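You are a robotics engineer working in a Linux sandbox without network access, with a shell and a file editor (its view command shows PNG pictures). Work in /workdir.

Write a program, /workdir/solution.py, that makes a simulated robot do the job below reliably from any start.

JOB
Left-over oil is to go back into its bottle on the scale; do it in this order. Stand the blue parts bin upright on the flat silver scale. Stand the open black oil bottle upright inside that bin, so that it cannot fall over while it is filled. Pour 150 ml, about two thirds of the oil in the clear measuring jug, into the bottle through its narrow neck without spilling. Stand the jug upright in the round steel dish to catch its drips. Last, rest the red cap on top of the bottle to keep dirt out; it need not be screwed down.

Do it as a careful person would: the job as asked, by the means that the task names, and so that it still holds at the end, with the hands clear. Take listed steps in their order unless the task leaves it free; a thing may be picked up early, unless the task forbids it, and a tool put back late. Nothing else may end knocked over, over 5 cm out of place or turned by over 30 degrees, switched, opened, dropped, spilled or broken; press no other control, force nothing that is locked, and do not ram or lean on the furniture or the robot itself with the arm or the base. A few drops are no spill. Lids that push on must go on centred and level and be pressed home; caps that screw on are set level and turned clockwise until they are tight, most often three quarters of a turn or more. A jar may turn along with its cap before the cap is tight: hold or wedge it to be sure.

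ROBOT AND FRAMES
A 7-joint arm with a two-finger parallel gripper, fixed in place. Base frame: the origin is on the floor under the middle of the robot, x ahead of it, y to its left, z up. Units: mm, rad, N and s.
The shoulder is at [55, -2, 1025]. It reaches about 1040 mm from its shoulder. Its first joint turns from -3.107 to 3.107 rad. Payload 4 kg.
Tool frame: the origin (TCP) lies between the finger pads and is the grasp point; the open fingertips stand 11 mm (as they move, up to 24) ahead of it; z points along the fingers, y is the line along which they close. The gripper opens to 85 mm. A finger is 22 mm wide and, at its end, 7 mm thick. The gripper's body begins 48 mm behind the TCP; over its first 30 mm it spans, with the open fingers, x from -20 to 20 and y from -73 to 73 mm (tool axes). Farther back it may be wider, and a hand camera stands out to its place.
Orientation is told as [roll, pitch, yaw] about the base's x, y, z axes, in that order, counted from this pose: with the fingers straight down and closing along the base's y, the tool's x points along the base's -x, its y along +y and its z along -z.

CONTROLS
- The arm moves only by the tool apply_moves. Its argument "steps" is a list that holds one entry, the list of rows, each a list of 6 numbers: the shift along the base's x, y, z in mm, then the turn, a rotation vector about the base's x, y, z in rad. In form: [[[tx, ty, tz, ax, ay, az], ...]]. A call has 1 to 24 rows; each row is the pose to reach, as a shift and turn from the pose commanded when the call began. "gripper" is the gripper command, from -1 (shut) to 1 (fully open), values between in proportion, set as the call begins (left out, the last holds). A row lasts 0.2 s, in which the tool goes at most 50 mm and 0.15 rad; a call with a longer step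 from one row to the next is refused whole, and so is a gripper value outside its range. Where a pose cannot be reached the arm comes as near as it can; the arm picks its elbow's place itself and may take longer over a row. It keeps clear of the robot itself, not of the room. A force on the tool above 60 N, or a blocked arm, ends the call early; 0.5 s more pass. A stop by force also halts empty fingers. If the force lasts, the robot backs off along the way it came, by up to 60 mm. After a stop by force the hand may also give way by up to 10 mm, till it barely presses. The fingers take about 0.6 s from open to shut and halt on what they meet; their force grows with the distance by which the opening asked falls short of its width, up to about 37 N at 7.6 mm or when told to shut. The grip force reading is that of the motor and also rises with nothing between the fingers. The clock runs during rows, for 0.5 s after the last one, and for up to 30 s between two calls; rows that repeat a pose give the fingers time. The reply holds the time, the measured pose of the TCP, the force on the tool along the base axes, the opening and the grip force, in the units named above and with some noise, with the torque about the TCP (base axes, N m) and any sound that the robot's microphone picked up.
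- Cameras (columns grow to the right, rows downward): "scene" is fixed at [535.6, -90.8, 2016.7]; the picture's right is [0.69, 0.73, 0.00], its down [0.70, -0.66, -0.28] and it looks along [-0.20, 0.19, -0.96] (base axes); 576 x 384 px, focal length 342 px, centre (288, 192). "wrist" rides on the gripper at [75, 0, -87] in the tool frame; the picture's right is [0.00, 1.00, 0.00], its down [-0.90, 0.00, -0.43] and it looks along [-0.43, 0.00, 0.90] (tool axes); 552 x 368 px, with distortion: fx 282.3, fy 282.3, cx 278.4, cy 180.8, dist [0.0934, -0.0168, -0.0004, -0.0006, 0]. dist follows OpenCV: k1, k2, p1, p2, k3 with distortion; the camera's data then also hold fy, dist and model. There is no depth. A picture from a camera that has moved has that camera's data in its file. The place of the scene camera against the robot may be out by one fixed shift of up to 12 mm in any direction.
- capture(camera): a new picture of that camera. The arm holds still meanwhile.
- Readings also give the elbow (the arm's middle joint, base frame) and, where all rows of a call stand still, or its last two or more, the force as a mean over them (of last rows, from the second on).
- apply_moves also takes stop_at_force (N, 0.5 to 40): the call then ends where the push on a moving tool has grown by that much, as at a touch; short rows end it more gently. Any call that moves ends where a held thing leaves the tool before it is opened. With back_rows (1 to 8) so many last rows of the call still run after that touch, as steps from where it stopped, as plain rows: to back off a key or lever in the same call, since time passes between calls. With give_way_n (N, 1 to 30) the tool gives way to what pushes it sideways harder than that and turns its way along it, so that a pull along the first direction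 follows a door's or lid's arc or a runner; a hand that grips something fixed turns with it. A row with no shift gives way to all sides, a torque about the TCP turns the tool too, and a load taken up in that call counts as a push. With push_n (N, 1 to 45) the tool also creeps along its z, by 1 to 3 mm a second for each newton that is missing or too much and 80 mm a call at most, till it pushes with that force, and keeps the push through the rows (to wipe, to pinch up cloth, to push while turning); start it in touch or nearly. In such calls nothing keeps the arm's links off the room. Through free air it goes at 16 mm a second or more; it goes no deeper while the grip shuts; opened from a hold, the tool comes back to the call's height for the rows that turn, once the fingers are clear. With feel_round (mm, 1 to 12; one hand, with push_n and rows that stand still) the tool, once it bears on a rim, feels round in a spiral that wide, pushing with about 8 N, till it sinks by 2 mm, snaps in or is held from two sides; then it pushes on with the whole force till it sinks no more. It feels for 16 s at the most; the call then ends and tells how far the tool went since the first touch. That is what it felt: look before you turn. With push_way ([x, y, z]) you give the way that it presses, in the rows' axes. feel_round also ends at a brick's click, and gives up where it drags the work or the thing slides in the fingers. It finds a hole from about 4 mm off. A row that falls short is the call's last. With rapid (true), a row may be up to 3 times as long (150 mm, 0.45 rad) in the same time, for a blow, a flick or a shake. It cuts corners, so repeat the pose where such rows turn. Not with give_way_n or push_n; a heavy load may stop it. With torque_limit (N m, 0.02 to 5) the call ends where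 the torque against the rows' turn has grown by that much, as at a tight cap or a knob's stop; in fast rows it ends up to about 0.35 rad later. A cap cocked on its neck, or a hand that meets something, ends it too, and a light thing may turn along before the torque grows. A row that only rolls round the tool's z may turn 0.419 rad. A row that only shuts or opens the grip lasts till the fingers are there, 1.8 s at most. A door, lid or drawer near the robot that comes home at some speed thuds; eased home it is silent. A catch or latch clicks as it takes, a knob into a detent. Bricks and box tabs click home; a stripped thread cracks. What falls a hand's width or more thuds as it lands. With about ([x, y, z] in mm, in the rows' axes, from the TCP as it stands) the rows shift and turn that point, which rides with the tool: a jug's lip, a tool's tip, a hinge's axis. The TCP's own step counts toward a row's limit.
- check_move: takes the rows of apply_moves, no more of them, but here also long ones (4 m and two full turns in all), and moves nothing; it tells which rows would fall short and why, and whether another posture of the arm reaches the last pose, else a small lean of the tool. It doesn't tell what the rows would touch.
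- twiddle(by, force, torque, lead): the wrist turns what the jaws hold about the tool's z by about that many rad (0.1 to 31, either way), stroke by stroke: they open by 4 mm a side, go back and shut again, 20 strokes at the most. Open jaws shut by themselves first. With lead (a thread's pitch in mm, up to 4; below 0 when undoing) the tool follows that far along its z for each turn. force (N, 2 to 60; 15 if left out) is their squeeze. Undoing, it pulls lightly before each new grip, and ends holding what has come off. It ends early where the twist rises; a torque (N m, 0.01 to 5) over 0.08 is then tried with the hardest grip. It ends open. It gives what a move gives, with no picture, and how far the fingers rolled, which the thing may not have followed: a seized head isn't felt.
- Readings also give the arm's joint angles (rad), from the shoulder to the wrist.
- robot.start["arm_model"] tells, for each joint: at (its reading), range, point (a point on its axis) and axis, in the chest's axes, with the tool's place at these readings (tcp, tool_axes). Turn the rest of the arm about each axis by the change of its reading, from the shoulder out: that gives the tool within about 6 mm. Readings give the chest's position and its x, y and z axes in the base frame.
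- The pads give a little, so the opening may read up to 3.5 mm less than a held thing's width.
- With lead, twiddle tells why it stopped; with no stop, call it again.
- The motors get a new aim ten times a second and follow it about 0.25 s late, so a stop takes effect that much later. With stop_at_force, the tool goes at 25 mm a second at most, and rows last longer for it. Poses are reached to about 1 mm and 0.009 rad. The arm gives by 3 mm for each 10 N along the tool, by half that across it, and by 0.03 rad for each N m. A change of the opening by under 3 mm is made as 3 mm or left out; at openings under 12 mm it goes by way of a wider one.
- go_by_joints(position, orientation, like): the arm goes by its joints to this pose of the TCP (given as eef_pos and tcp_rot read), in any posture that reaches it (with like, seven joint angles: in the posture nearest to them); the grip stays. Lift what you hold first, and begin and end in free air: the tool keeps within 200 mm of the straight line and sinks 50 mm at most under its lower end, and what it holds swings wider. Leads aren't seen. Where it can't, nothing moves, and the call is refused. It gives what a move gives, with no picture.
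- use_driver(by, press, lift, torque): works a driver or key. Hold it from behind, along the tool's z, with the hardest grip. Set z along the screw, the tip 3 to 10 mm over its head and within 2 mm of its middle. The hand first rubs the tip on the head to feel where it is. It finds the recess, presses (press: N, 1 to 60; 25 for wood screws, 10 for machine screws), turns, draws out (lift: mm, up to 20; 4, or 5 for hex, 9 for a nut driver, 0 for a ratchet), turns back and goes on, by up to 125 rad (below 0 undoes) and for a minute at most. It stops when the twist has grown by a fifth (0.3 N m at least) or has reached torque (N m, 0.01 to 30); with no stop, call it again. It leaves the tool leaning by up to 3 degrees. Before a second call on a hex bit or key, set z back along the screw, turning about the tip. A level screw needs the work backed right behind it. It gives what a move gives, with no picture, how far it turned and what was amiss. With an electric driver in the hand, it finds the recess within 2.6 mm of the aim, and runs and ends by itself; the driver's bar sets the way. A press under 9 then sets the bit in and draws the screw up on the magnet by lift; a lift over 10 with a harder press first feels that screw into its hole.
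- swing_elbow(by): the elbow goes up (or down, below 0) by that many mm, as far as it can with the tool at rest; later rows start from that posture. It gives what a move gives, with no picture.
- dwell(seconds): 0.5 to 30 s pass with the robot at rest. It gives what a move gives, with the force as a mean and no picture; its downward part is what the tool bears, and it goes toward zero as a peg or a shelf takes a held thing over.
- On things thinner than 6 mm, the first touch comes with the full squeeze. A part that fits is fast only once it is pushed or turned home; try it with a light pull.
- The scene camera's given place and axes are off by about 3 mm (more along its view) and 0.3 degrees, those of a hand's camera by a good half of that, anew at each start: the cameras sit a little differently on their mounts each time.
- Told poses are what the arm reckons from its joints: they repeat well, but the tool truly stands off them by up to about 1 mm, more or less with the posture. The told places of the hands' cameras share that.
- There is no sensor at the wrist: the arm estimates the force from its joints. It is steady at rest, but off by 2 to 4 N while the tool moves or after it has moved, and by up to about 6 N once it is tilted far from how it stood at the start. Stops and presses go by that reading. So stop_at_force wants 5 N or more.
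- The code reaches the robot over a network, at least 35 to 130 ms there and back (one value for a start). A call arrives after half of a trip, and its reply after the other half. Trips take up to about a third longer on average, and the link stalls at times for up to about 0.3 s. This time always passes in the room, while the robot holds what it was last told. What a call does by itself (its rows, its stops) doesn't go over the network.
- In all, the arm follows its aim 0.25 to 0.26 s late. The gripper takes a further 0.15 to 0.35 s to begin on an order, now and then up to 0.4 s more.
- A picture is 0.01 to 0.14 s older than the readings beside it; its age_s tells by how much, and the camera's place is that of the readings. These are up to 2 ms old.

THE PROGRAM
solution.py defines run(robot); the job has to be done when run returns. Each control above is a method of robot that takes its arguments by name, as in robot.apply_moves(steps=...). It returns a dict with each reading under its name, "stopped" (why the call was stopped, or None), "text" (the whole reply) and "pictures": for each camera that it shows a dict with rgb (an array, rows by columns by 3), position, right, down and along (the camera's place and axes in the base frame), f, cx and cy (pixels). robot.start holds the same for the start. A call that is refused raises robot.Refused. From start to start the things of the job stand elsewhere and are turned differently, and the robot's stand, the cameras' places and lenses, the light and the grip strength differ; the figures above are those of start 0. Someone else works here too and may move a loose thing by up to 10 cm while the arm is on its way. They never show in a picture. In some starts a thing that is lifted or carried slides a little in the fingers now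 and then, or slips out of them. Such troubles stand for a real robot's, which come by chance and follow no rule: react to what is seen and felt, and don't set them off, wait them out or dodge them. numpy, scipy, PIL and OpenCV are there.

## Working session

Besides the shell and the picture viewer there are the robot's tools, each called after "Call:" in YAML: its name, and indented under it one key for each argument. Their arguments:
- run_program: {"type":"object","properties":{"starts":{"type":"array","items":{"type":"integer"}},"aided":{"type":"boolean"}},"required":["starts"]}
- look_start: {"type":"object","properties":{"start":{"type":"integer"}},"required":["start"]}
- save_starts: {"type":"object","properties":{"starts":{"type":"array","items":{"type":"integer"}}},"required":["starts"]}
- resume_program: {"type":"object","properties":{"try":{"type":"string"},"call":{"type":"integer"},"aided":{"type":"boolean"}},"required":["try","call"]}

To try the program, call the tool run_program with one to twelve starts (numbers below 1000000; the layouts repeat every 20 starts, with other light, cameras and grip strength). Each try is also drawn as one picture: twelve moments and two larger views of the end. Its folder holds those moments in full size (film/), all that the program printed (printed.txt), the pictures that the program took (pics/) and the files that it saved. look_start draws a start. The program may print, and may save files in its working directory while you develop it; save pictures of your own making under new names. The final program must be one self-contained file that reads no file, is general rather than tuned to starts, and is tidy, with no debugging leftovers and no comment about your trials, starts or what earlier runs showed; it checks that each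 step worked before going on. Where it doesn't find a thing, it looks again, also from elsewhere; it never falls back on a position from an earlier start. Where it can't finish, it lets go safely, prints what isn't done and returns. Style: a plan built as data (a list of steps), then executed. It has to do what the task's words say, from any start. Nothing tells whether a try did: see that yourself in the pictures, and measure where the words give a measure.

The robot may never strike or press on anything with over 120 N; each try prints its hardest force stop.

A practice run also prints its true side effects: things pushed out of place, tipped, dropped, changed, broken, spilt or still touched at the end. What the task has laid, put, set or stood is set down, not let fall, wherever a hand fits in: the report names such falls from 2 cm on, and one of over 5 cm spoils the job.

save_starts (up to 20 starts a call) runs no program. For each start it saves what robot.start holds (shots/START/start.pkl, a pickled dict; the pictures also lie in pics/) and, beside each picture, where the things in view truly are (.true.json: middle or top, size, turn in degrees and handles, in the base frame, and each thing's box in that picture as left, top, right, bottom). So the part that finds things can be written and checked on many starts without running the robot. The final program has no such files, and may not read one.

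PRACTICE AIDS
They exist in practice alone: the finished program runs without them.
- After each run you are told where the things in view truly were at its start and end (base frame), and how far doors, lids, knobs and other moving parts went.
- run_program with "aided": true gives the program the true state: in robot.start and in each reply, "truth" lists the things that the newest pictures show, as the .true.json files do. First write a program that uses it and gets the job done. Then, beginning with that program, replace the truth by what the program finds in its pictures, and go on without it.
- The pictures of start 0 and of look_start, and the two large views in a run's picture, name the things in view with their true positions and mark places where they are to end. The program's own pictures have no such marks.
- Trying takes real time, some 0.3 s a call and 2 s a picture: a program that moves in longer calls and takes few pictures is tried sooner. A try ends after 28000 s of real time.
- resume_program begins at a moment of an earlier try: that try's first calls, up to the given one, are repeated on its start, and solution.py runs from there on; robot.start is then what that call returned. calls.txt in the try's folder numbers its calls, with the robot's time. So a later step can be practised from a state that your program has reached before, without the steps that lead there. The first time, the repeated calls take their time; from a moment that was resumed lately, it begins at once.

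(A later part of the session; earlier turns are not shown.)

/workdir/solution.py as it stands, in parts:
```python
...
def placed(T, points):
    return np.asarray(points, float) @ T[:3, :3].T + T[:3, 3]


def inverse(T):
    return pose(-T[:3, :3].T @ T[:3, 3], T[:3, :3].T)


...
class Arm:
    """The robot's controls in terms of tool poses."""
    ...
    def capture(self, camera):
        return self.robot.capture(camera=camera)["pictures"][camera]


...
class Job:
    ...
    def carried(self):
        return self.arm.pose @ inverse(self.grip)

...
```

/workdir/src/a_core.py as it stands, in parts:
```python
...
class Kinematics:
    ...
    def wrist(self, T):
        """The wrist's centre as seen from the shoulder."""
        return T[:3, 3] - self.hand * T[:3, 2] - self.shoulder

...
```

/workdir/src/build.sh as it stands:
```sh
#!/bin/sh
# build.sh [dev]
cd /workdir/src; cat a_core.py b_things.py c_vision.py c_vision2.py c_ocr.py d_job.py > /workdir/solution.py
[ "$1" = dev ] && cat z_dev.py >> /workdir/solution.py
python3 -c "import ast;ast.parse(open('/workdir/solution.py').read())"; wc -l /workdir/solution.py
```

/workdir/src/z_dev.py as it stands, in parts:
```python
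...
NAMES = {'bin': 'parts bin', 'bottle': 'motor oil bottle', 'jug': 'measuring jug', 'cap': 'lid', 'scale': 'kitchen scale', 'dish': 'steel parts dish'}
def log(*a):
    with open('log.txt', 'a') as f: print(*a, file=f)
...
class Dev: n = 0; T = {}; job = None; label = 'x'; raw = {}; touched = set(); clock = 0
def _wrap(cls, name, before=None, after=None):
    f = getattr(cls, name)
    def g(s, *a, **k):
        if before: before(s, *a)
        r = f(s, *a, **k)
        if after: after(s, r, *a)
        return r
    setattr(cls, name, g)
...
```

View /tmp/m.png

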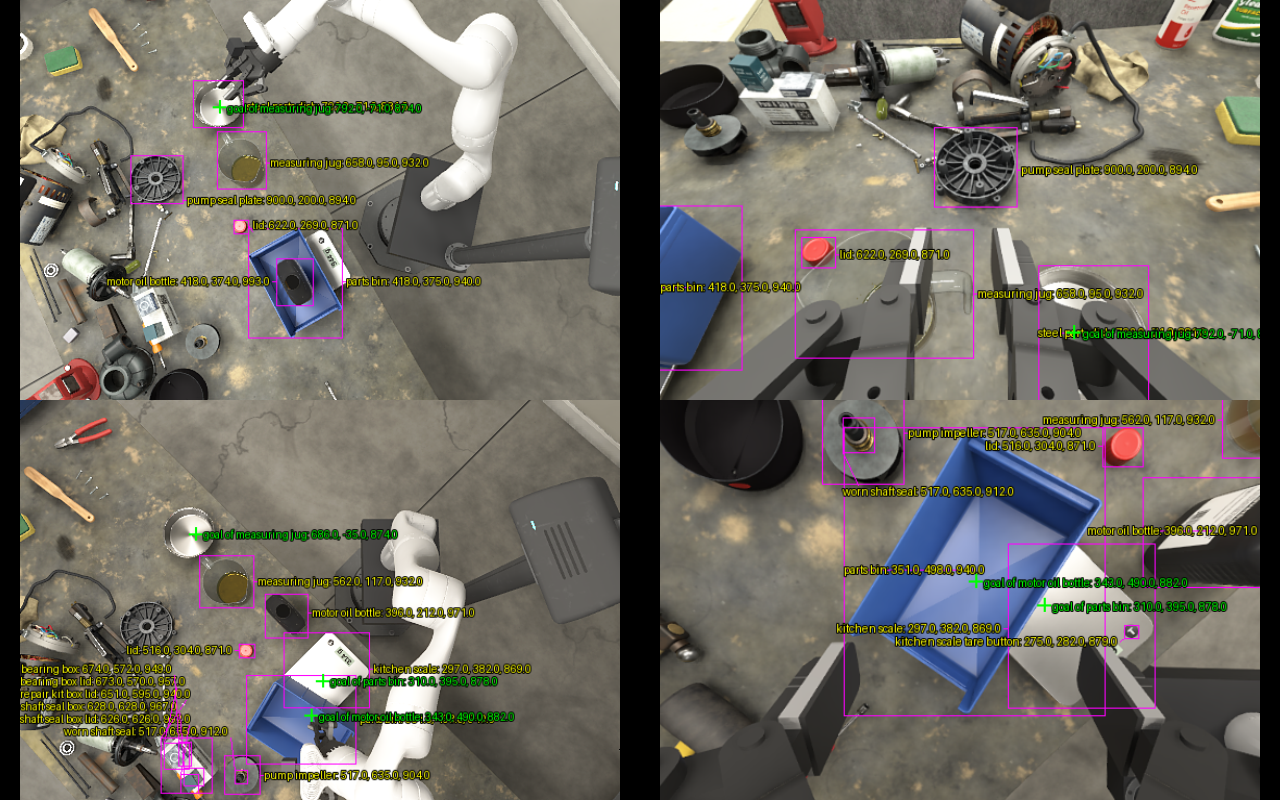

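Call:
run_program:
  starts: [4810,73211,90512,128433,256774,391095,507316,644857,781238,935679]

```text
start 4810: the program ran to its end; ended at 560 s after 234 calls; force stops 0; side effects: none; picture: runs/031_start4810/film.png
truly, at the start (base frame, mm): parts bin middle [212.0, 453.0, 922.0], turned -45.0 degrees; kitchen scale pan top [380.0, 324.0, 878.0], turned -45.0 degrees; motor oil bottle middle [467.0, 141.0, 971.0], turned -45.0 degrees; tub top [212.0, 453.0, 864.0], turned -45.0 degrees; measuring jug middle [633.0, 46.0, 932.0], turned -45.0 degrees; dish top [757.0, -106.0, 874.0], turned -45.0 degrees; lid middle [587.0, 233.0, 871.0], turned -45.0 degrees; kitchen scale tare button middle [346.0, 211.0, 879.0], slid to -0.0 (shut 0.0, open 2.0); kitchen scale middle [368.0, 311.0, 869.0], turned -45.0 degrees
truly, at the end (base frame, mm): parts bin middle [382.0, 340.0, 940.0], turned -136.0 degrees; motor oil bottle middle [382.0, 340.0, 993.0], turned -46.0 degrees; measuring jug middle [760.0, -119.0, 946.0], turned -79.0 degrees; dish top [757.0, -106.0, 874.0], turned -45.0 degrees; lid middle [382.0, 340.0, 1100.0], turned -46.0 degrees; kitchen scale middle [368.0, 311.0, 869.0], turned -45.0 degrees; kitchen scale tare button middle [346.0, 211.0, 879.0], slid to -0.0 (shut 0.0, open 2.0); worn shaft seal middle [587.0, 564.0, 912.0], turned -45.0 degrees
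truly, parts that move: kitchen scale tare button slides from 0 (shut) to 2 (open) mm: -0 at the start, -0 to -0 on the way, -0 at the end; shaft seal box lid turns from 0 (shut) to 150 (open) degrees: -0 at the start, -0 to -0 on the way, -0 at the end; repair kit box lid turns from 0 (shut) to 150 (open) degrees: -0 at the start, -0 to -0 on the way, -0 at the end; bearing box lid turns from 0 (shut) to 150 (open) degrees: -0 at the start, -0 to -0 on the way, -0 at the end; upper puller jaw turns from -6 (shut) to 28 (open) degrees: 21 at the start, 21 to 21 on the way, 21 at the end; front puller jaw turns from -6 (shut) to 28 (open) degrees: -0.3 at the start, -0.3 to -0.3 on the way, -0.3 at the end; puller spindle slides from -60 (shut) to 2 (open) mm: 0 at the start, 0 to 0 on the way, 0 at the end; puller screw turns from -14400 (shut) to 480 (open) degrees: -0 at the start, -0 to -0 on the way, -0 at the end
Poured 155 ml by the scale.
All steps are done.

start 73211: the program ran to its end; ended at 700 s after 294 calls; force stops 0; side effects: spilled 7 ml or g; something was spilt; picture: runs/031_start73211/film.png
truly, at the start (base frame, mm): parts bin middle [283.0, 453.0, 922.0], turned -45.0 degrees; kitchen scale pan top [451.0, 324.0, 878.0], turned -45.0 degrees; motor oil bottle middle [537.0, 141.0, 971.0], turned -45.0 degrees; tub top [283.0, 453.0, 864.0], turned -45.0 degrees; measuring jug middle [703.0, 46.0, 932.0], turned -45.0 degrees; dish top [827.0, -106.0, 874.0], turned -45.0 degrees; lid middle [658.0, 233.0, 871.0], turned -45.0 degrees; kitchen scale tare button middle [416.0, 211.0, 879.0], slid to -0.0 (shut 0.0, open 2.0); kitchen scale middle [438.0, 311.0, 869.0], turned -45.0 degrees
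truly, at the end (base frame, mm): parts bin middle [453.0, 339.0, 940.0], turned 45.0 degrees; motor oil bottle middle [449.0, 339.0, 993.0], turned -47.0 degrees; measuring jug middle [828.0, -115.0, 946.0], turned -80.0 degrees; dish top [827.0, -106.0, 874.0], turned -45.0 degrees; lid middle [449.0, 339.0, 1100.0], turned -46.0 degrees; kitchen scale middle [438.0, 311.0, 869.0], turned -45.0 degrees; kitchen scale tare button middle [416.0, 211.0, 879.0], slid to -0.0 (shut 0.0, open 2.0); worn shaft seal middle [658.0, 564.0, 912.0], turned -45.0 degrees
truly, parts that move: kitchen scale tare button slides from 0 (shut) to 2 (open) mm: -0 at the start, -0 to -0 on the way, -0 at the end; shaft seal box lid turns from 0 (shut) to 150 (open) degrees: -0 at the start, -0 to -0 on the way, -0 at the end; repair kit box lid turns from 0 (shut) to 150 (open) degrees: -0 at the start, -0 to -0 on the way, -0 at the end; bearing box lid turns from 0 (shut) to 150 (open) degrees: -0 at the start, -0 to -0 on the way, -0 at the end; front puller jaw turns from -6 (shut) to 28 (open) degrees: -0.3 at the start, -0.3 to -0.3 on the way, -0.3 at the end; puller spindle slides from -60 (shut) to 2 (open) mm: 0 at the start, 0 to 0 on the way, 0 at the end; rear puller jaw turns from -6 (shut) to 28 (open) degrees: -0 at the start, -0 to -0 on the way, -0 at the end
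Poured 155 ml by the scale.
All steps are done.

start 90512: the program ran to its end; ended at 561 s after 232 calls; force stops 0; side effects: none; picture: runs/031_start90512/film.png
truly, at the start (base frame, mm): parts bin middle [106.0, 488.0, 922.0], turned -45.0 degrees; kitchen scale pan top [274.0, 359.0, 878.0], turned -45.0 degrees; motor oil bottle middle [361.0, 177.0, 971.0], turned -45.0 degrees; tub top [106.0, 488.0, 864.0], turned -45.0 degrees; measuring jug middle [527.0, 82.0, 932.0], turned -45.0 degrees; dish top [651.0, -71.0, 874.0], turned -45.0 degrees; lid middle [481.0, 269.0, 871.0], turned -45.0 degrees; kitchen scale tare button middle [240.0, 247.0, 879.0], slid to -0.0 (shut 0.0, open 2.0); steel parts dish middle [651.0, -71.0, 881.0], turned -45.0 degrees; kitchen scale middle [262.0, 346.0, 869.0], turned -45.0 degrees
truly, at the end (base frame, mm): parts bin middle [277.0, 374.0, 940.0], turned -135.0 degrees; motor oil bottle middle [276.0, 376.0, 993.0], turned -46.0 degrees; measuring jug middle [657.0, -82.0, 946.0], turned -58.0 degrees; lid middle [276.0, 376.0, 1100.0], turned -46.0 degrees; kitchen scale middle [262.0, 346.0, 869.0], turned -45.0 degrees; kitchen scale tare button middle [240.0, 247.0, 879.0], slid to -0.0 (shut 0.0, open 2.0); worn shaft seal middle [481.0, 599.0, 912.0], turned -45.0 degrees; pump impeller middle [481.0, 599.0, 904.0], turned -45.0 degrees; shaft seal box lid middle [590.0, 590.0, 992.0], turned to -0.0 degrees (shut 0.0, open 150.0)
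truly, parts that move: kitchen scale tare button slides from 0 (shut) to 2 (open) mm: -0 at the start, -0 to -0 on the way, -0 at the end; front puller jaw turns from -6 (shut) to 28 (open) degrees: -0.3 at the start, -0.3 to -0.3 on the way, -0.3 at the end; puller spindle slides from -60 (shut) to 2 (open) mm: 0 at the start, 0 to 0 on the way, 0 at the end; puller screw turns from -14400 (shut) to 480 (open) degrees: -0 at the start, -0 to -0 on the way, -0 at the end; rear puller jaw turns from -6 (shut) to 28 (open) degrees: -0 at the start, -0 to -0 on the way, -0 at the end; shaft seal box lid turns from 0 (shut) to 150 (open) degrees: -0 at the start, -0 to -0 on the way, -0 at the end; bearing box lid turns from 0 (shut) to 150 (open) degrees: -0 at the start, -0 to -0 on the way, -0 at the end; repair kit box lid turns from 0 (shut) to 150 (open) degrees: -0 at the start, -0 to -0 on the way, -0 at the end
Poured 151 ml by the scale.
All steps are done.

start 128433: the program ran to its end; ended at 571 s after 234 calls; force stops 0; side effects: none; picture: runs/031_start128433/film.png
truly, at the start (base frame, mm): parts bin middle [141.0, 523.0, 922.0], turned -45.0 degrees; kitchen scale pan top [310.0, 395.0, 878.0], turned -45.0 degrees; motor oil bottle middle [396.0, 212.0, 971.0], turned -45.0 degrees; tub top [141.0, 523.0, 864.0], turned -45.0 degrees; measuring jug middle [562.0, 117.0, 932.0], turned -45.0 degrees; dish top [686.0, -35.0, 874.0], turned -45.0 degrees; lid middle [516.0, 304.0, 871.0], turned -45.0 degrees; kitchen scale tare button middle [275.0, 282.0, 879.0], slid to -0.0 (shut 0.0, open 2.0); steel parts dish middle [686.0, -35.0, 881.0], turned -45.0 degrees; kitchen scale middle [297.0, 382.0, 869.0], turned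 -45.0 degrees
truly, at the end (base frame, mm): parts bin middle [320.0, 401.0, 940.0], turned -136.0 degrees; motor oil bottle middle [319.0, 399.0, 993.0], turned -46.0 degrees; measuring jug middle [688.0, -49.0, 946.0], turned -78.0 degrees; dish top [686.0, -35.0, 874.0], turned -45.0 degrees; lid middle [319.0, 399.0, 1100.0], turned -46.0 degrees; kitchen scale middle [297.0, 382.0, 869.0], turned -45.0 degrees; kitchen scale tare button middle [275.0, 282.0, 879.0], slid to -0.0 (shut 0.0, open 2.0)
truly, parts that move: kitchen scale tare button slides from 0 (shut) to 2 (open) mm: -0 at the start, -0 to -0 on the way, -0 at the end; bearing box lid turns from 0 (shut) to 150 (open) degrees: -0 at the start, -0 to -0 on the way, -0 at the end; repair kit box lid turns from 0 (shut) to 150 (open) degrees: -0 at the start, -0 to -0 on the way, -0 at the end; upper puller jaw turns from -6 (shut) to 28 (open) degrees: 21 at the start, 21 to 21 on the way, 21 at the end; front puller jaw turns from -6 (shut) to 28 (open) degrees: -0.3 at the start, -0.3 to -0.3 on the way, -0.3 at the end; puller spindle slides from -60 (shut) to 2 (open) mm: 0 at the start, 0 to 0 on the way, 0 at the end; puller screw turns from -14400 (shut) to 480 (open) degrees: -0 at the start, -0 to -0 on the way, -0 at the end; rear puller jaw turns from -6 (shut) to 28 (open) degrees: -0 at the start, -0 to -0 on the way, -0 at the end
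Poured 147 ml by the scale.
All steps are done.

start 256774: the program ran to its end; ended at 558 s after 232 calls; force stops 0; side effects: none; picture: runs/031_start256774/film.png
truly, at the start (base frame, mm): parts bin middle [212.0, 523.0, 922.0], turned -45.0 degrees; kitchen scale pan top [380.0, 395.0, 878.0], turned -45.0 degrees; motor oil bottle middle [467.0, 212.0, 971.0], turned -45.0 degrees; tub top [212.0, 523.0, 864.0], turned -45.0 degrees; measuring jug middle [633.0, 117.0, 932.0], turned -45.0 degrees; dish top [757.0, -35.0, 874.0], turned -45.0 degrees; lid middle [587.0, 304.0, 871.0], turned -45.0 degrees; kitchen scale tare button middle [346.0, 282.0, 879.0], slid to -0.0 (shut 0.0, open 2.0)
truly, at the end (base frame, mm): parts bin middle [389.0, 404.0, 940.0], turned -135.0 degrees; motor oil bottle middle [388.0, 403.0, 993.0], turned -46.0 degrees; measuring jug middle [764.0, -46.0, 946.0], turned -58.0 degrees; dish top [757.0, -35.0, 874.0], turned -45.0 degrees; lid middle [388.0, 403.0, 1100.0], turned -46.0 degrees; kitchen scale middle [368.0, 382.0, 869.0], turned -45.0 degrees; kitchen scale tare button middle [346.0, 282.0, 879.0], slid to -0.0 (shut 0.0, open 2.0); worn shaft seal middle [587.0, 635.0, 912.0], turned -45.0 degrees
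truly, parts that move: kitchen scale tare button slides from 0 (shut) to 2 (open) mm: -0 at the start, -0 to -0 on the way, -0 at the end; repair kit box lid turns from 0 (shut) to 150 (open) degrees: -0 at the start, -0 to -0 on the way, -0 at the end; bearing box lid turns from 0 (shut) to 150 (open) degrees: -0 at the start, -0 to -0 on the way, -0 at the end; front puller jaw turns from -6 (shut) to 28 (open) degrees: -0.3 at the start, -0.3 to -0.3 on the way, -0.3 at the end; puller spindle slides from -60 (shut) to 2 (open) mm: 0 at the start, 0 to 0 on the way, 0 at the end; shaft seal box lid turns from 0 (shut) to 150 (open) degrees: -0 at the start, -0 to -0 on the way, -0 at the end; puller screw turns from -14400 (shut) to 480 (open) degrees: -0 at the start, -0 to -0 on the way, -0 at the end; upper puller jaw turns from -6 (shut) to 28 (open) degrees: 21 at the start, 21 to 21 on the way, 21 at the end
Poured 156 ml by the scale.
All steps are done.

start 391095: the program ran to its end; ended at 552 s after 239 calls; force stops 0; side effects: none; picture: runs/031_start391095/film.png
truly, at the start (base frame, mm): parts bin middle [247.0, 417.0, 922.0], turned -45.0 degrees; kitchen scale pan top [416.0, 288.0, 878.0], turned -45.0 degrees; motor oil bottle middle [502.0, 106.0, 971.0], turned -45.0 degrees; tub top [247.0, 417.0, 864.0], turned -45.0 degrees; measuring jug middle [668.0, 11.0, 932.0], turned -45.0 degrees; dish top [792.0, -141.0, 874.0], turned -45.0 degrees; lid middle [622.0, 198.0, 871.0], turned -45.0 degrees; kitchen scale tare button middle [381.0, 176.0, 879.0], slid to -0.0 (shut 0.0, open 2.0); steel parts dish middle [792.0, -141.0, 881.0], turned -45.0 degrees; kitchen scale middle [403.0, 276.0, 869.0], turned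 -45.0 degrees
truly, at the end (base frame, mm): parts bin middle [417.0, 305.0, 940.0], turned -135.0 degrees; motor oil bottle middle [419.0, 304.0, 993.0], turned -46.0 degrees; measuring jug middle [795.0, -155.0, 946.0], turned -79.0 degrees; dish top [792.0, -141.0, 874.0], turned -45.0 degrees; lid middle [419.0, 304.0, 1100.0], turned -46.0 degrees; kitchen scale middle [403.0, 276.0, 869.0], turned -45.0 degrees; kitchen scale tare button middle [381.0, 176.0, 879.0], slid to -0.0 (shut 0.0, open 2.0); worn shaft seal middle [623.0, 529.0, 912.0], turned -45.0 degrees
truly, parts that move: kitchen scale tare button slides from 0 (shut) to 2 (open) mm: -0 at the start, -0 to -0 on the way, -0 at the end; shaft seal box lid turns from 0 (shut) to 150 (open) degrees: -0 at the start, -0 to -0 on the way, -0 at the end; repair kit box lid turns from 0 (shut) to 150 (open) degrees: -0 at the start, -0 to -0 on the way, -0 at the end; bearing box lid turns from 0 (shut) to 150 (open) degrees: -0 at the start, -0 to -0 on the way, -0 at the end; front puller jaw turns from -6 (shut) to 28 (open) degrees: -0.3 at the start, -0.3 to -0.3 on the way, -0.3 at the end; puller spindle slides from -60 (shut) to 2 (open) mm: 0 at the start, 0 to 0 on the way, 0 at the end; rear puller jaw turns from -6 (shut) to 28 (open) degrees: -0 at the start, -0 to -0 on the way, -0 at the end; puller screw turns from -14400 (shut) to 480 (open) degrees: -0 at the start, -0 to -0 on the way, -0 at the end
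Poured 148 ml by the scale.
All steps are done.

start 507316: the program ran to its end; ended at 563 s after 235 calls; force stops 0; side effects: none; picture: runs/031_start507316/film.png
truly, at the start (base frame, mm): parts bin middle [177.0, 559.0, 922.0], turned -45.0 degrees; kitchen scale pan top [345.0, 430.0, 878.0], turned -45.0 degrees; motor oil bottle middle [431.0, 247.0, 971.0], turned -45.0 degrees; tub top [177.0, 559.0, 864.0], turned -45.0 degrees; measuring jug middle [597.0, 152.0, 932.0], turned -45.0 degrees; dish top [721.0, 0.0, 874.0], turned -45.0 degrees; lid middle [552.0, 339.0, 871.0], turned -45.0 degrees; steel parts dish middle [721.0, 0.0, 881.0], turned -45.0 degrees
truly, at the end (base frame, mm): parts bin middle [347.0, 445.0, 940.0], turned -135.0 degrees; motor oil bottle middle [347.0, 445.0, 993.0], turned -45.0 degrees; measuring jug middle [729.0, -10.0, 946.0], turned -58.0 degrees; dish top [721.0, 0.0, 874.0], turned -45.0 degrees; lid middle [347.0, 445.0, 1100.0], turned -46.0 degrees; kitchen scale middle [332.0, 417.0, 869.0], turned -45.0 degrees; kitchen scale tare button middle [310.0, 317.0, 879.0], slid to -0.0 (shut 0.0, open 2.0); worn shaft seal middle [552.0, 670.0, 912.0], turned -45.0 degrees
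truly, parts that move: shaft seal box lid turns from 0 (shut) to 150 (open) degrees: -0 at the start, -0 to -0 on the way, -0 at the end; kitchen scale tare button slides from 0 (shut) to 2 (open) mm: -0 at the start, -0 to -0 on the way, -0 at the end; bearing box lid turns from 0 (shut) to 150 (open) degrees: -0 at the start, -0 to -0 on the way, -0 at the end; repair kit box lid turns from 0 (shut) to 150 (open) degrees: -0 at the start, -0 to -0 on the way, -0 at the end; upper puller jaw turns from -6 (shut) to 28 (open) degrees: 21 at the start, 21 to 21 on the way, 21 at the end; front puller jaw turns from -6 (shut) to 28 (open) degrees: -0.3 at the start, -0.3 to -0.3 on the way, -0.3 at the end; puller spindle slides from -60 (shut) to 2 (open) mm: 0 at the start, 0 to 0 on the way, 0 at the end; puller screw turns from -14400 (shut) to 480 (open) degrees: -0 at the start, -0 to -0 on the way, -0 at the end
Poured 154 ml by the scale.
All steps are done.

start 644857: the program ran to its end; ended at 594 s after 251 calls; force stops 0; side effects: none; picture: runs/031_start644857/film.png
truly, at the start (base frame, mm): parts bin middle [570.0, 170.0, 922.0], turned -90.0 degrees; kitchen scale pan top [598.0, -40.0, 878.0], turned -90.0 degrees; motor oil bottle middle [530.0, -230.0, 971.0], turned -90.0 degrees; tub top [570.0, 170.0, 864.0], turned -90.0 degrees; measuring jug middle [580.0, -415.0, 932.0], turned -90.0 degrees; dish top [560.0, -610.0, 874.0], turned -90.0 degrees; lid middle [680.0, -250.0, 871.0], turned -90.0 degrees; kitchen scale middle [580.0, -40.0, 869.0], turned -90.0 degrees; kitchen scale tare button middle [494.0, -95.0, 879.0], slid to -0.0 (shut 0.0, open 2.0); long nut driver middle [675.0, 326.0, 871.0],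 turned -90.0 degrees
truly, at the end (base frame, mm): parts bin middle [611.0, -39.0, 940.0], turned 180.0 degrees; motor oil bottle middle [613.0, -36.0, 993.0], turned -91.0 degrees; measuring jug middle [555.0, -621.0, 946.0], turned -117.0 degrees; dish top [560.0, -610.0, 874.0], turned -90.0 degrees; lid middle [613.0, -36.0, 1100.0], turned -90.0 degrees; kitchen scale middle [580.0, -40.0, 869.0], turned -90.0 degrees; kitchen scale tare button middle [494.0, -95.0, 879.0], slid to -0.0 (shut 0.0, open 2.0); worn shaft seal middle [914.0, -16.0, 912.0], turned -90.0 degrees
truly, parts that move: kitchen scale tare button slides from 0 (shut) to 2 (open) mm: -0 at the start, -0 to -0 on the way, -0 at the end; shaft seal box lid turns from 0 (shut) to 150 (open) degrees: -0 at the start, -0 to -0 on the way, -0 at the end; repair kit box lid turns from 0 (shut) to 150 (open) degrees: -0 at the start, -0 to -0 on the way, -0 at the end; bearing box lid turns from 0 (shut) to 150 (open) degrees: -0 at the start, -0 to -0 on the way, -0 at the end; upper puller jaw turns from -6 (shut) to 28 (open) degrees: 21 at the start, 21 to 21 on the way, 21 at the end; front puller jaw turns from -6 (shut) to 28 (open) degrees: -0.3 at the start, -0.3 to -0.3 on the way, -0.3 at the end; puller spindle slides from -60 (shut) to 2 (open) mm: 0 at the start, 0 to 0 on the way, 0 at the end; puller screw turns from -14400 (shut) to 480 (open) degrees: -0 at the start, -0 to -0 on the way, -0 at the end
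Poured 145 ml by the scale.
All steps are done.

start 781238: the program ran to its end; ended at 540 s after 233 calls; force stops 0; side effects: none; picture: runs/031_start781238/film.png
truly, at the start (base frame, mm): parts bin middle [212.0, 523.0, 922.0], turned -45.0 degrees; kitchen scale pan top [380.0, 395.0, 878.0], turned -45.0 degrees; motor oil bottle middle [467.0, 212.0, 971.0], turned -45.0 degrees; tub top [212.0, 523.0, 864.0], turned -45.0 degrees; measuring jug middle [633.0, 117.0, 932.0], turned -45.0 degrees; dish top [757.0, -35.0, 874.0], turned -45.0 degrees; lid middle [587.0, 304.0, 871.0], turned -45.0 degrees; kitchen scale tare button middle [346.0, 282.0, 879.0], slid to -0.0 (shut 0.0, open 2.0)
truly, at the end (base frame, mm): parts bin middle [382.0, 409.0, 940.0], turned -136.0 degrees; motor oil bottle middle [380.0, 407.0, 993.0], turned -45.0 degrees; measuring jug middle [756.0, -43.0, 946.0], turned -70.0 degrees; dish top [757.0, -35.0, 874.0], turned -45.0 degrees; lid middle [380.0, 407.0, 1100.0], turned -34.0 degrees; kitchen scale middle [368.0, 382.0, 869.0], turned -45.0 degrees; kitchen scale tare button middle [346.0, 282.0, 879.0], slid to -0.0 (shut 0.0, open 2.0); worn shaft seal middle [587.0, 635.0, 912.0], turned -45.0 degrees
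truly, parts that move: kitchen scale tare button slides from 0 (shut) to 2 (open) mm: -0 at the start, -0 to -0 on the way, -0 at the end; shaft seal box lid turns from 0 (shut) to 150 (open) degrees: -0 at the start, -0 to -0 on the way, -0 at the end; repair kit box lid turns from 0 (shut) to 150 (open) degrees: -0 at the start, -0 to -0 on the way, -0 at the end; bearing box lid turns from 0 (shut) to 150 (open) degrees: -0 at the start, -0 to -0 on the way, -0 at the end; front puller jaw turns from -6 (shut) to 28 (open) degrees: -0.3 at the start, -0.3 to -0.3 on the way, -0.3 at the end; puller spindle slides from -60 (shut) to 2 (open) mm: 0 at the start, 0 to 0 on the way, 0 at the end; upper puller jaw turns from -6 (shut) to 28 (open) degrees: 21 at the start, 21 to 21 on the way, 21 at the end
Poured 158 ml by the scale.
All steps are done.

start 935679: the program ran to its end; ended at 560 s after 234 calls; force stops 0; side effects: none; picture: runs/031_start935679/film.png
truly, at the start (base frame, mm): parts bin middle [247.0, 488.0, 922.0], turned -45.0 degrees; kitchen scale pan top [416.0, 359.0, 878.0], turned -45.0 degrees; motor oil bottle middle [502.0, 177.0, 971.0], turned -45.0 degrees; tub top [247.0, 488.0, 864.0], turned -45.0 degrees; measuring jug middle [668.0, 82.0, 932.0], turned -45.0 degrees; dish top [792.0, -71.0, 874.0], turned -45.0 degrees; lid middle [622.0, 269.0, 871.0], turned -45.0 degrees; kitchen scale tare button middle [381.0, 247.0, 879.0], slid to -0.0 (shut 0.0, open 2.0)
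truly, at the end (base frame, mm): parts bin middle [417.0, 376.0, 940.0], turned -136.0 degrees; motor oil bottle middle [415.0, 377.0, 993.0], turned -46.0 degrees; measuring jug middle [796.0, -81.0, 946.0], turned -76.0 degrees; dish top [792.0, -71.0, 874.0], turned -45.0 degrees; lid middle [415.0, 377.0, 1100.0], turned -46.0 degrees; kitchen scale middle [403.0, 346.0, 869.0], turned -45.0 degrees; kitchen scale tare button middle [381.0, 247.0, 879.0], slid to -0.0 (shut 0.0, open 2.0); worn shaft seal middle [623.0, 599.0, 912.0], turned -45.0 degrees
truly, parts that move: kitchen scale tare button slides from 0 (shut) to 2 (open) mm: -0 at the start, -0 to -0 on the way, -0 at the end; shaft seal box lid turns from 0 (shut) to 150 (open) degrees: -0 at the start, -0 to -0 on the way, -0 at the end; repair kit box lid turns from 0 (shut) to 150 (open) degrees: -0 at the start, -0 to -0 on the way, -0 at the end; bearing box lid turns from 0 (shut) to 150 (open) degrees: -0 at the start, -0 to -0 on the way, -0 at the end; upper puller jaw turns from -6 (shut) to 28 (open) degrees: 21 at the start, 21 to 21 on the way, 21 at the end; front puller jaw turns from -6 (shut) to 28 (open) degrees: -0.3 at the start, -0.3 to -0.3 on the way, -0.3 at the end; puller spindle slides from -60 (shut) to 2 (open) mm: 0 at the start, 0 to 0 on the way, 0 at the end; puller screw turns from -14400 (shut) to 480 (open) degrees: -0 at the start, -0 to -0 on the way, -0 at the end
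Poured 149 ml by the scale.
All steps are done.
```

```bash
cd /workdir/runs/031_start73211; cat printed.txt; awk '{printf "%s:%s:%s ", $1,$2,substr($4,1,3)}' calls.txt | cut -d' ' -f112-250; cat > /workdir/src/x17.py <<'E'
from PIL import Image, ImageDraw
import glob, sys
r,a,b,cols=sys.argv[1],int(sys.argv[2]),int(sys.argv[3]),int(sys.argv[4])
fs=[f for f in sorted(glob.glob(r+'/pics/*wrist.png')) if a<=int(f.split('/')[-1][:3])<=b]
W,H=414,276
M=Image.new('RGB',(W*cols,H*-(-len(fs)//cols)))
for i,f in enumerate(fs):
    im=Image.open(f).convert('RGB').resize((W,H),Image.LANCZOS); ImageDraw.Draw(im).text((4,4),f.split('/')[-1][:3],fill='yellow'); M.paste(im,(i%cols*W,i//cols*H))
M.save('/tmp/m.png')
E
ls pics/*wrist.png | tr '\n' ' ' | sed 's/pics\///g; s/_wrist.png//g'; python3 /workdir/src/x17.py . 135 275 4
```

```text
Poured 155 ml by the scale.
All steps are done.
112:241.3:app 113:248.9:go_ 114:250.2:app 115:250.3:cap 116:256.4:app 117:265.6:go_ 118:267.9:app 119:269.9:app 120:269.9:cap 121:276.4:app 122:276.4:cap 123:281.2:app 124:284.0:app 125:286.0:app 126:287.9:app 127:290.9:app 128:294.0:app 129:296.4:app 130:297.3:app 131:301.6:app 132:302.9:app 133:305.3:app 134:309.6:app 135:313.8:app 136:317.7:app 137:322.2:app 138:328.7:dwe 139:333.7:app 140:336.0:app 141:337.0:app 142:340.5:app 143:342.6:app 144:344.9:app 145:351.7:app 146:354.0:app 147:354.1:cap 148:356.6:app 149:359.7:app 150:360.7:app 151:361.8:app 152:365.1:app 153:367.9:app 154:369.4:app 155:373.0:app 156:375.0:app 157:376.5:app 158:378.5:app 159:378.6:cap 160:384.2:go_ 161:386.3:app 162:387.5:app 163:387.5:cap 164:389.2:app 165:396.8:go_ 166:397.9:app 167:397.9:cap 168:401.3:app 169:405.7:go_ 170:406.9:app 171:406.9:cap 172:408.2:app 173:413.1:go_ 174:414.4:app 175:414.5:cap 176:415.8:app 177:418.1:go_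 178:420.2:app 179:420.3:cap 180:424.2:app 181:431.8:go_ 182:433.2:app 183:433.2:cap 184:438.9:app 185:449.1:go_ 186:451.5:app 187:453.4:app 188:453.5:cap 189:459.6:app 190:459.6:cap 191:464.0:app 192:467.3:app 193:469.5:app 194:471.2:app 195:474.2:app 196:477.3:app 197:479.6:app 198:480.7:app 199:485.3:app 200:486.6:app 201:489.7:app 202:494.8:app 203:499.9:app 204:504.9:app 205:511.4:dwe 206:517.6:app 207:520.0:app 208:520.9:app 209:525.8:app 210:527.1:app 211:530.2:app 212:536.9:app 213:539.4:app 214:539.5:cap 215:541.9:app 216:544.7:app 217:545.8:app 218:552.5:app 219:553.8:app 220:553.9:cap 221:555.3:app 222:558.2:app 223:559.1:app 224:566.4:app 225:568.1:app 226:568.2:cap 227:570.8:app 228:573.5:app 229:574.5:app 230:581.5:app 231:582.8:app 232:582.9:cap 233:584.4:app 234:588.3:app 235:589.3:app 236:589.3:cap 237:594.8:app 238:597.1:app 239:597.2:cap 240:599.2:app 241:602.1:app 242:603.9:app 243:605.6:app 244:608.4:app 245:611.3:go_ 246:613.7:app 247:614.8:app 248:614.9:cap 249:618.3:cap 250:619.6:app
000 008 013 018 023 029 053 058 063 069 073 078 085 107 111 116 121 125 130 135 140 146 148 178 195 199 204 208 212 217 223 225 252 258 265 271 288 293 297 301 306 311 313 334 
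```

View /workdir/runs/031_start73211/film.png

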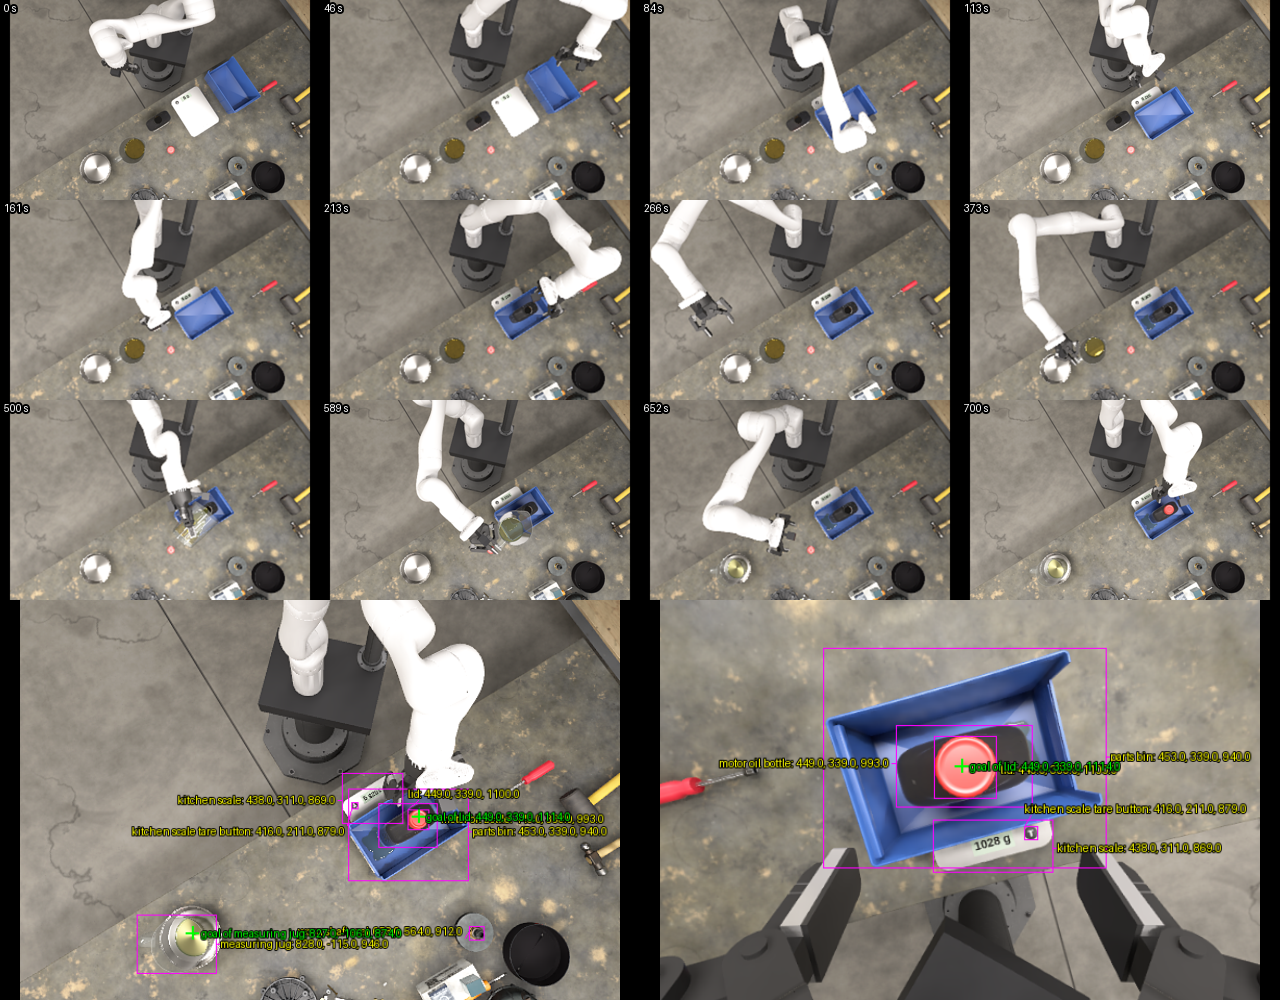

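View /tmp/m.png

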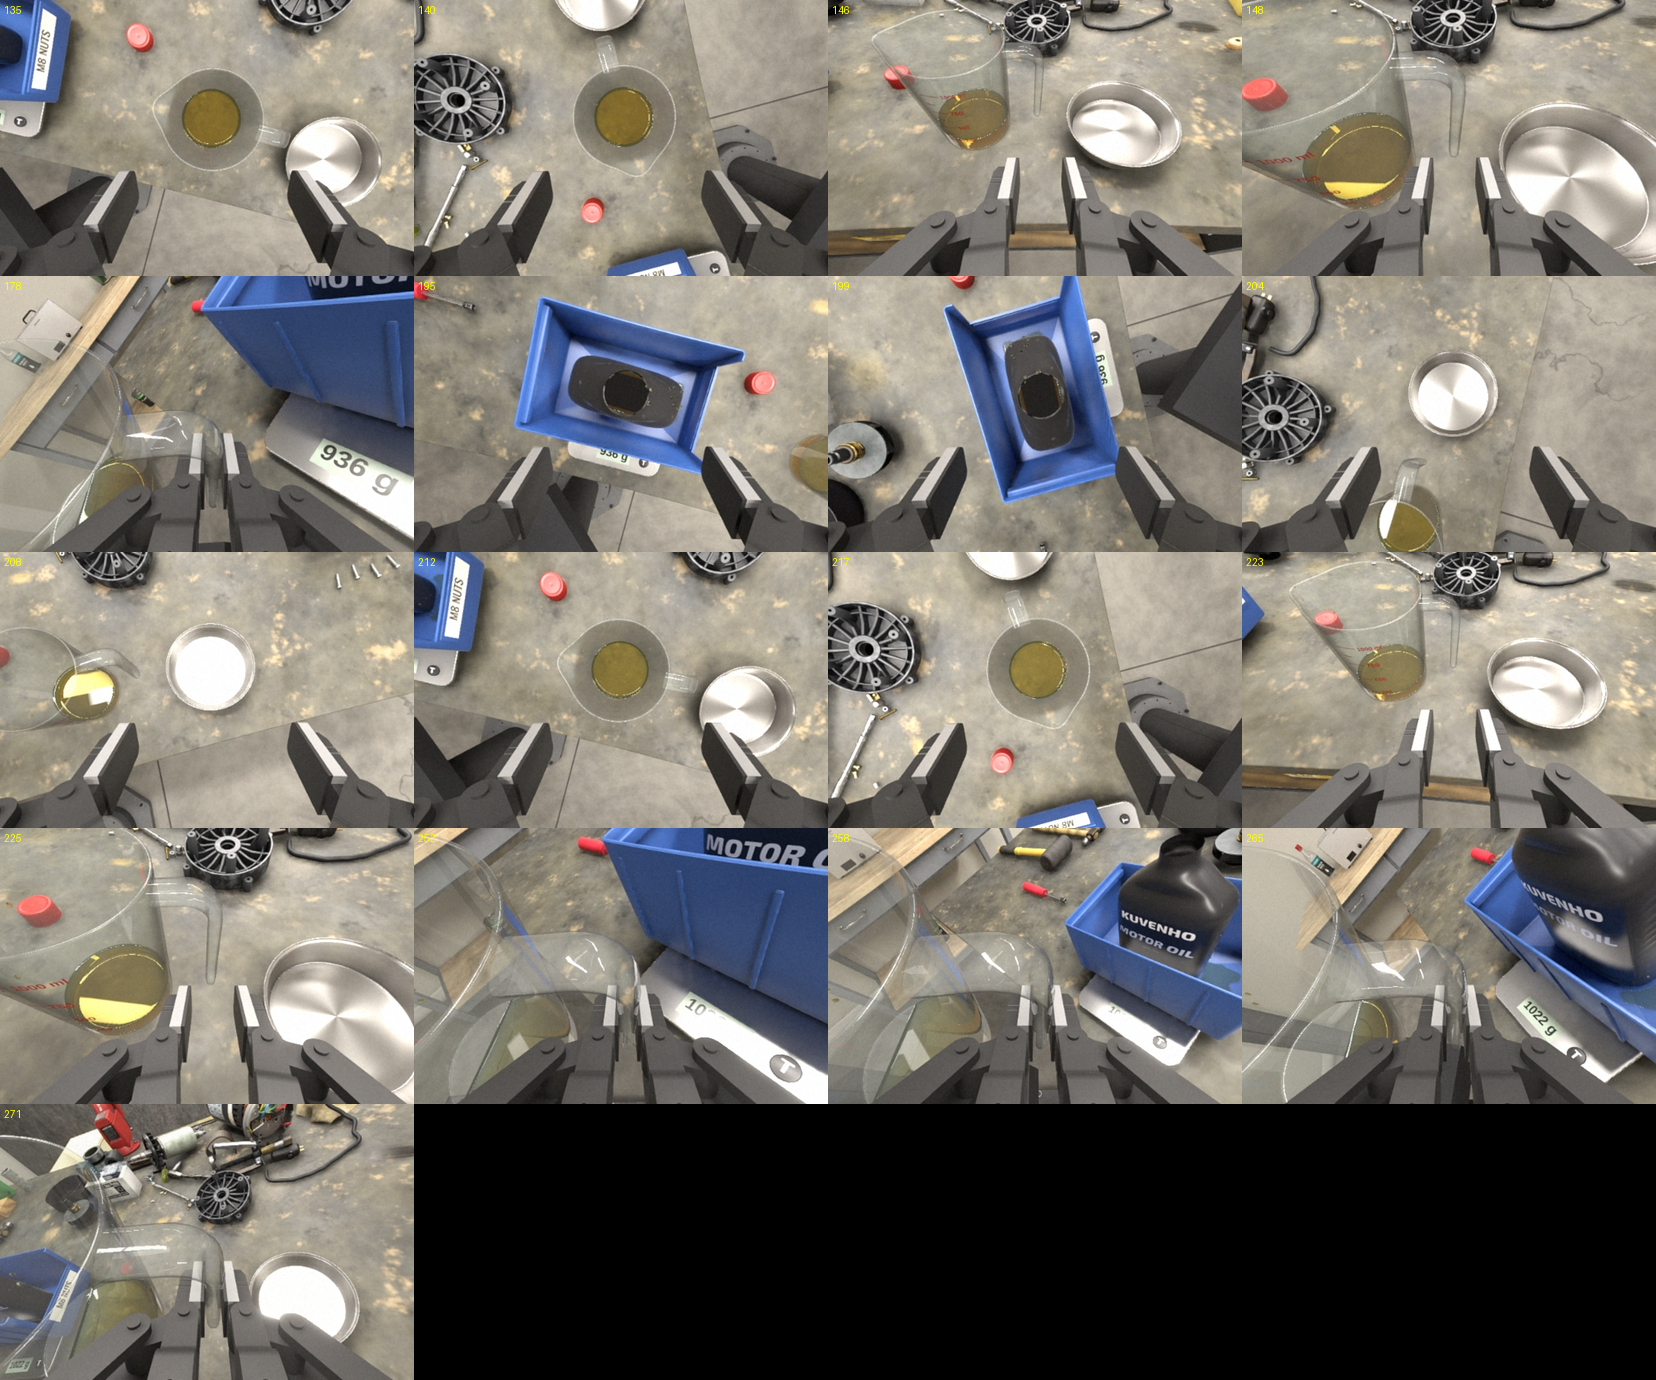

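```bash
cd /workdir/src; ./build.sh dev; cat >> ../solution.py <<'E'
_play = Arm.play
def play(s, poses, **o):
    j = Dev.job
    if j is None or j.held != 'jug' or o: return _play(s, poses, **o)
    for part in np.array_split(np.array(poses), math.ceil(len(poses) / 24)):
        r = _play(s, part); _inhand(s)
        if r: return r
def _inhand(s):
    j = Dev.job; rep = Dev.last; t = {t['name']: t for t in s.robot.capture(camera='scene').get('truth') or []}.get(NAMES['jug'])
    if t: log('inhand', round(rep['clock']), round(math.degrees(math.acos(min(1, j.carried()[2, 2])))), t['tilt'], (placed(inverse(j.carried()), t['centre']) - [14, 0, 72.5]).round(0), rep['width'], rep['ft_torque'])
_wrap(Arm, 'note', lambda s, r: setattr(Dev, 'last', r))
Arm.play = play
E
```

```text
1531 /workdir/solution.py
```

Call:
run_program:
  starts: [73211]
  aided: true

```text
start 73211: the program ran to its end; ended at 720 s after 380 calls; force stops 0; side effects: none; picture: runs/032_start73211/film.png
truly, at the start (base frame, mm): parts bin middle [283.0, 453.0, 922.0], turned -45.0 degrees; kitchen scale pan top [451.0, 324.0, 878.0], turned -45.0 degrees; motor oil bottle middle [537.0, 141.0, 971.0], turned -45.0 degrees; tub top [283.0, 453.0, 864.0], turned -45.0 degrees; measuring jug middle [703.0, 46.0, 932.0], turned -45.0 degrees; dish top [827.0, -106.0, 874.0], turned -45.0 degrees; lid middle [658.0, 233.0, 871.0], turned -45.0 degrees; kitchen scale tare button middle [416.0, 211.0, 879.0], slid to -0.0 (shut 0.0, open 2.0); kitchen scale middle [438.0, 311.0, 869.0], turned -45.0 degrees
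truly, at the end (base frame, mm): parts bin middle [452.0, 340.0, 940.0], turned 45.0 degrees; motor oil bottle middle [452.0, 340.0, 993.0], turned -48.0 degrees; measuring jug middle [824.0, -116.0, 946.0], turned -80.0 degrees; dish top [827.0, -106.0, 874.0], turned -45.0 degrees; lid middle [554.0, 210.0, 871.0], turned -87.0 degrees; kitchen scale tare button middle [416.0, 211.0, 879.0], slid to -0.0 (shut 0.0, open 2.0); kitchen scale middle [438.0, 311.0, 869.0], turned -45.0 degrees
truly, parts that move: kitchen scale tare button slides from 0 (shut) to 2 (open) mm: -0 at the start, -0 to -0 on the way, -0 at the end; shaft seal box lid turns from 0 (shut) to 150 (open) degrees: -0 at the start, -0 to -0 on the way, -0 at the end; repair kit box lid turns from 0 (shut) to 150 (open) degrees: -0 at the start, -0 to -0 on the way, -0 at the end; bearing box lid turns from 0 (shut) to 150 (open) degrees: -0 at the start, -0 to -0 on the way, -0 at the end; front puller jaw turns from -6 (shut) to 28 (open) degrees: -0.3 at the start, -0.3 to -0.3 on the way, -0.3 at the end; puller spindle slides from -60 (shut) to 2 (open) mm: 0 at the start, 0 to 0 on the way, 0 at the end
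Could not yet rest the cap on the bottle: the arm stopped: stopped in row 4: the held thing left the tool; the commanded pose is now the measured one.
Could not yet rest the cap on the bottle: found no way to take the cap.
Could not yet rest the cap on the bottle: found no way to take the cap.
Could not yet rest the cap on the bottle: found no way to take the cap.
Could not yet rest the cap on the bottle: found no way to take the cap.
Could not yet rest the cap on the bottle: found no way to take the cap.
Poured 158 ml by the scale.
Not done: rest the cap on the bottle.
```

```bash
cd /workdir/runs; grep -E "inhand|touch|pouring|weigh|RECOVER|pinpoint (jug|bottle)" 032_start73211/log.txt | sed 's/  */ /g'
```

```text
touch bin 1.7
weigh 342 
pinpoint bottle [0.6 0.4 0. ] 0.6
touch bottle 6.9
weigh 881 
pinpoint bottle [-0. -0.6 0. ] 0.2
pinpoint jug [0.2 0.6 0. ] -0.0
inhand 281 2 2 [-1. 1. 0.] 10.0 [-0.67, 0.09, -0.23]
inhand 284 2 2 [0. 2. 1.] 10.0 [-0.57, 0.05, -0.35]
inhand 288 0 0 [-0. 2. 0.] 10.0 [-0.43, 0.04, 0.01]
inhand 290 0 0 [-0. 1. 0.] 10.0 [-0.44, 0.15, 0.19]
touch jug -0.2
inhand 297 0 0 [-1. 1. -0.] 10.0 [-0.4, -0.04, 0.04]
inhand 300 0 0 [-0. 1. -1.] 10.0 [-0.48, 0.12, 0.0]
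inhand 305 55 55 [-1. 1. -1.] 10.0 [-0.27, 0.36, -0.17]
inhand 309 60 60 [-1. 2. -0.] 10.0 [-0.27, 0.36, -0.49]
inhand 313 65 65 [-1. 1. -1.] 10.0 [-0.36, 0.4, -0.57]
inhand 316 69 69 [-1. -1. -4.] 9.7 [-0.2, 0.42, -0.34]
pouring [-1. -1. -4.] 69
inhand 328 0 1 [-0. -1. -5.] 10.0 [-0.33, 0.04, -0.18]
inhand 330 0 2 [-1. -1. -5.] 10.0 [-0.22, 0.03, -0.12]
touch jug 5.0
inhand 337 0 2 [-1. -2. 0.] 10.0 [-0.2, -0.01, 0.13]
inhand 340 0 1 [-0. -1. 0.] 10.0 [-0.28, 0.06, 0.17]
inhand 346 17 17 [-0. -3. -6.] 9.7 [-0.3, -0.13, 0.47]
inhand 349 17 17 [-1. -4. -8.] 9.7 [-0.17, -0.14, 0.47]
inhand 352 17 17 [-1. -3. -9.] 9.7 [-0.23, -0.27, -0.22]
inhand 355 0 1 [-1. -5. -9.] 9.7 [-0.56, 0.01, 0.16]
inhand 356 0 1 [-2. -3. -8.] 9.7 [-0.57, 0.07, 0.04]
inhand 363 17 17 [-1. -4. -8.] 9.7 [-0.53, 0.1, 0.27]
inhand 365 17 17 [-1. -4. -8.] 9.7 [-0.33, -0.04, 0.21]
inhand 366 17 17 [-1. -3. -9.] 9.7 [-0.31, -0.17, 0.04]
inhand 370 0 2 [-1. -4. -9.] 9.7 [-0.42, 0.07, 0.02]
inhand 370 0 1 [-1. -4. -9.] 9.7 [-0.31, 0.21, 0.09]
inhand 377 34 34 [-1. -4. -8.] 9.7 [0.06, -0.36, 0.31]
inhand 379 34 34 [-1. -4. -8.] 9.7 [-0.22, -0.49, 0.25]
inhand 381 34 34 [-0. -4. -9.] 9.7 [0.04, -0.32, 0.06]
inhand 383 0 1 [-1. -4. -8.] 9.7 [-0.39, -0.03, -0.06]
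inhand 384 0 1 [-1. -4. -8.] 9.7 [-0.46, 0.05, 0.0]
weigh 939 69.0
inhand 386 0 1 [-1. -4. -8.] 9.7 [-0.39, 0.13, 0.1]
inhand 388 0 2 [-1. -3. -8.] 9.7 [-0.23, 0.16, 0.21]
touch jug 8.6
inhand 394 0 1 [-1. -3. -0.] 9.7 [-0.5, 0.02, 0.24]
inhand 397 0 2 [-1. -4. 0.] 9.7 [-0.47, -0.03, 0.15]
inhand 402 65 65 [-1. -4. 1.] 9.7 [-0.28, 0.49, -0.5]
inhand 407 71 72 [-1. -4. 0.] 9.7 [-0.14, 0.42, -0.18]
inhand 412 77 77 [-1. -4. 0.] 9.7 [-0.27, 0.75, -0.42]
pouring [-1. -4. 0.] 77
inhand 424 0 1 [-1. -3. -4.] 9.7 [-0.12, 0.13, -0.34]
inhand 426 0 1 [-1. -4. -4.] 9.7 [-0.12, 0.21, 0.2]
touch jug 4.3
inhand 433 0 1 [-1. -3. 1.] 9.7 [-0.39, 0.12, -0.1]
inhand 435 0 1 [-1. -4. 0.] 9.7 [-0.62, 0.08, -0.13]
inhand 442 34 34 [-2. -4. 0.] 9.7 [0.12, -0.23, 0.09]
inhand 445 34 34 [-1. -3. -5.] 9.7 [-0.27, -0.16, 0.32]
inhand 447 34 34 [-1. -3. -5.] 9.7 [-0.19, -0.27, 0.1]
inhand 450 0 0 [-1. -4. -6.] 9.7 [-0.28, -0.06, 0.04]
inhand 452 0 1 [-1. -3. -6.] 9.7 [-0.37, 0.05, -0.03]
weigh 1025 77.2
inhand 458 17 17 [-1. -4. -8.] 10.0 [-0.39, 0.37, -0.21]
inhand 459 17 17 [-2. -3. -7.] 10.0 [-0.3, 0.14, -0.36]
inhand 461 17 17 [-1. -3. -8.] 10.0 [-0.37, 0.47, -0.05]
inhand 464 1 1 [ -2. -3. -12.] 9.7 [-0.29, 0.04, 0.04]
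inhand 465 0 1 [ -2. -3. -11.] 9.7 [-0.37, 0.08, 0.08]
inhand 470 0 0 [ -2. -3. -16.] 9.7 [-0.49, 0.27, -0.59]
inhand 473 0 0 [ -2. -3. -17.] 9.7 [-0.35, 0.41, -0.61]
touch jug 16.9
pinpoint bottle [-0.1 -0.4 0. ] 0.1
RECOVER cap 32.7 [ 593. 266. 1176.]
pinpoint bottle [-0.2 -0.1 0. ] 0.1
pinpoint bottle [-0.2 -0.4 0. ] 0.1
pinpoint bottle [-0.4 -0.4 0. ] 0.1
pinpoint bottle [-0.2 -0.6 0. ] 0.2
pinpoint bottle [-0.1 -0.1 0. ] 0.1
```

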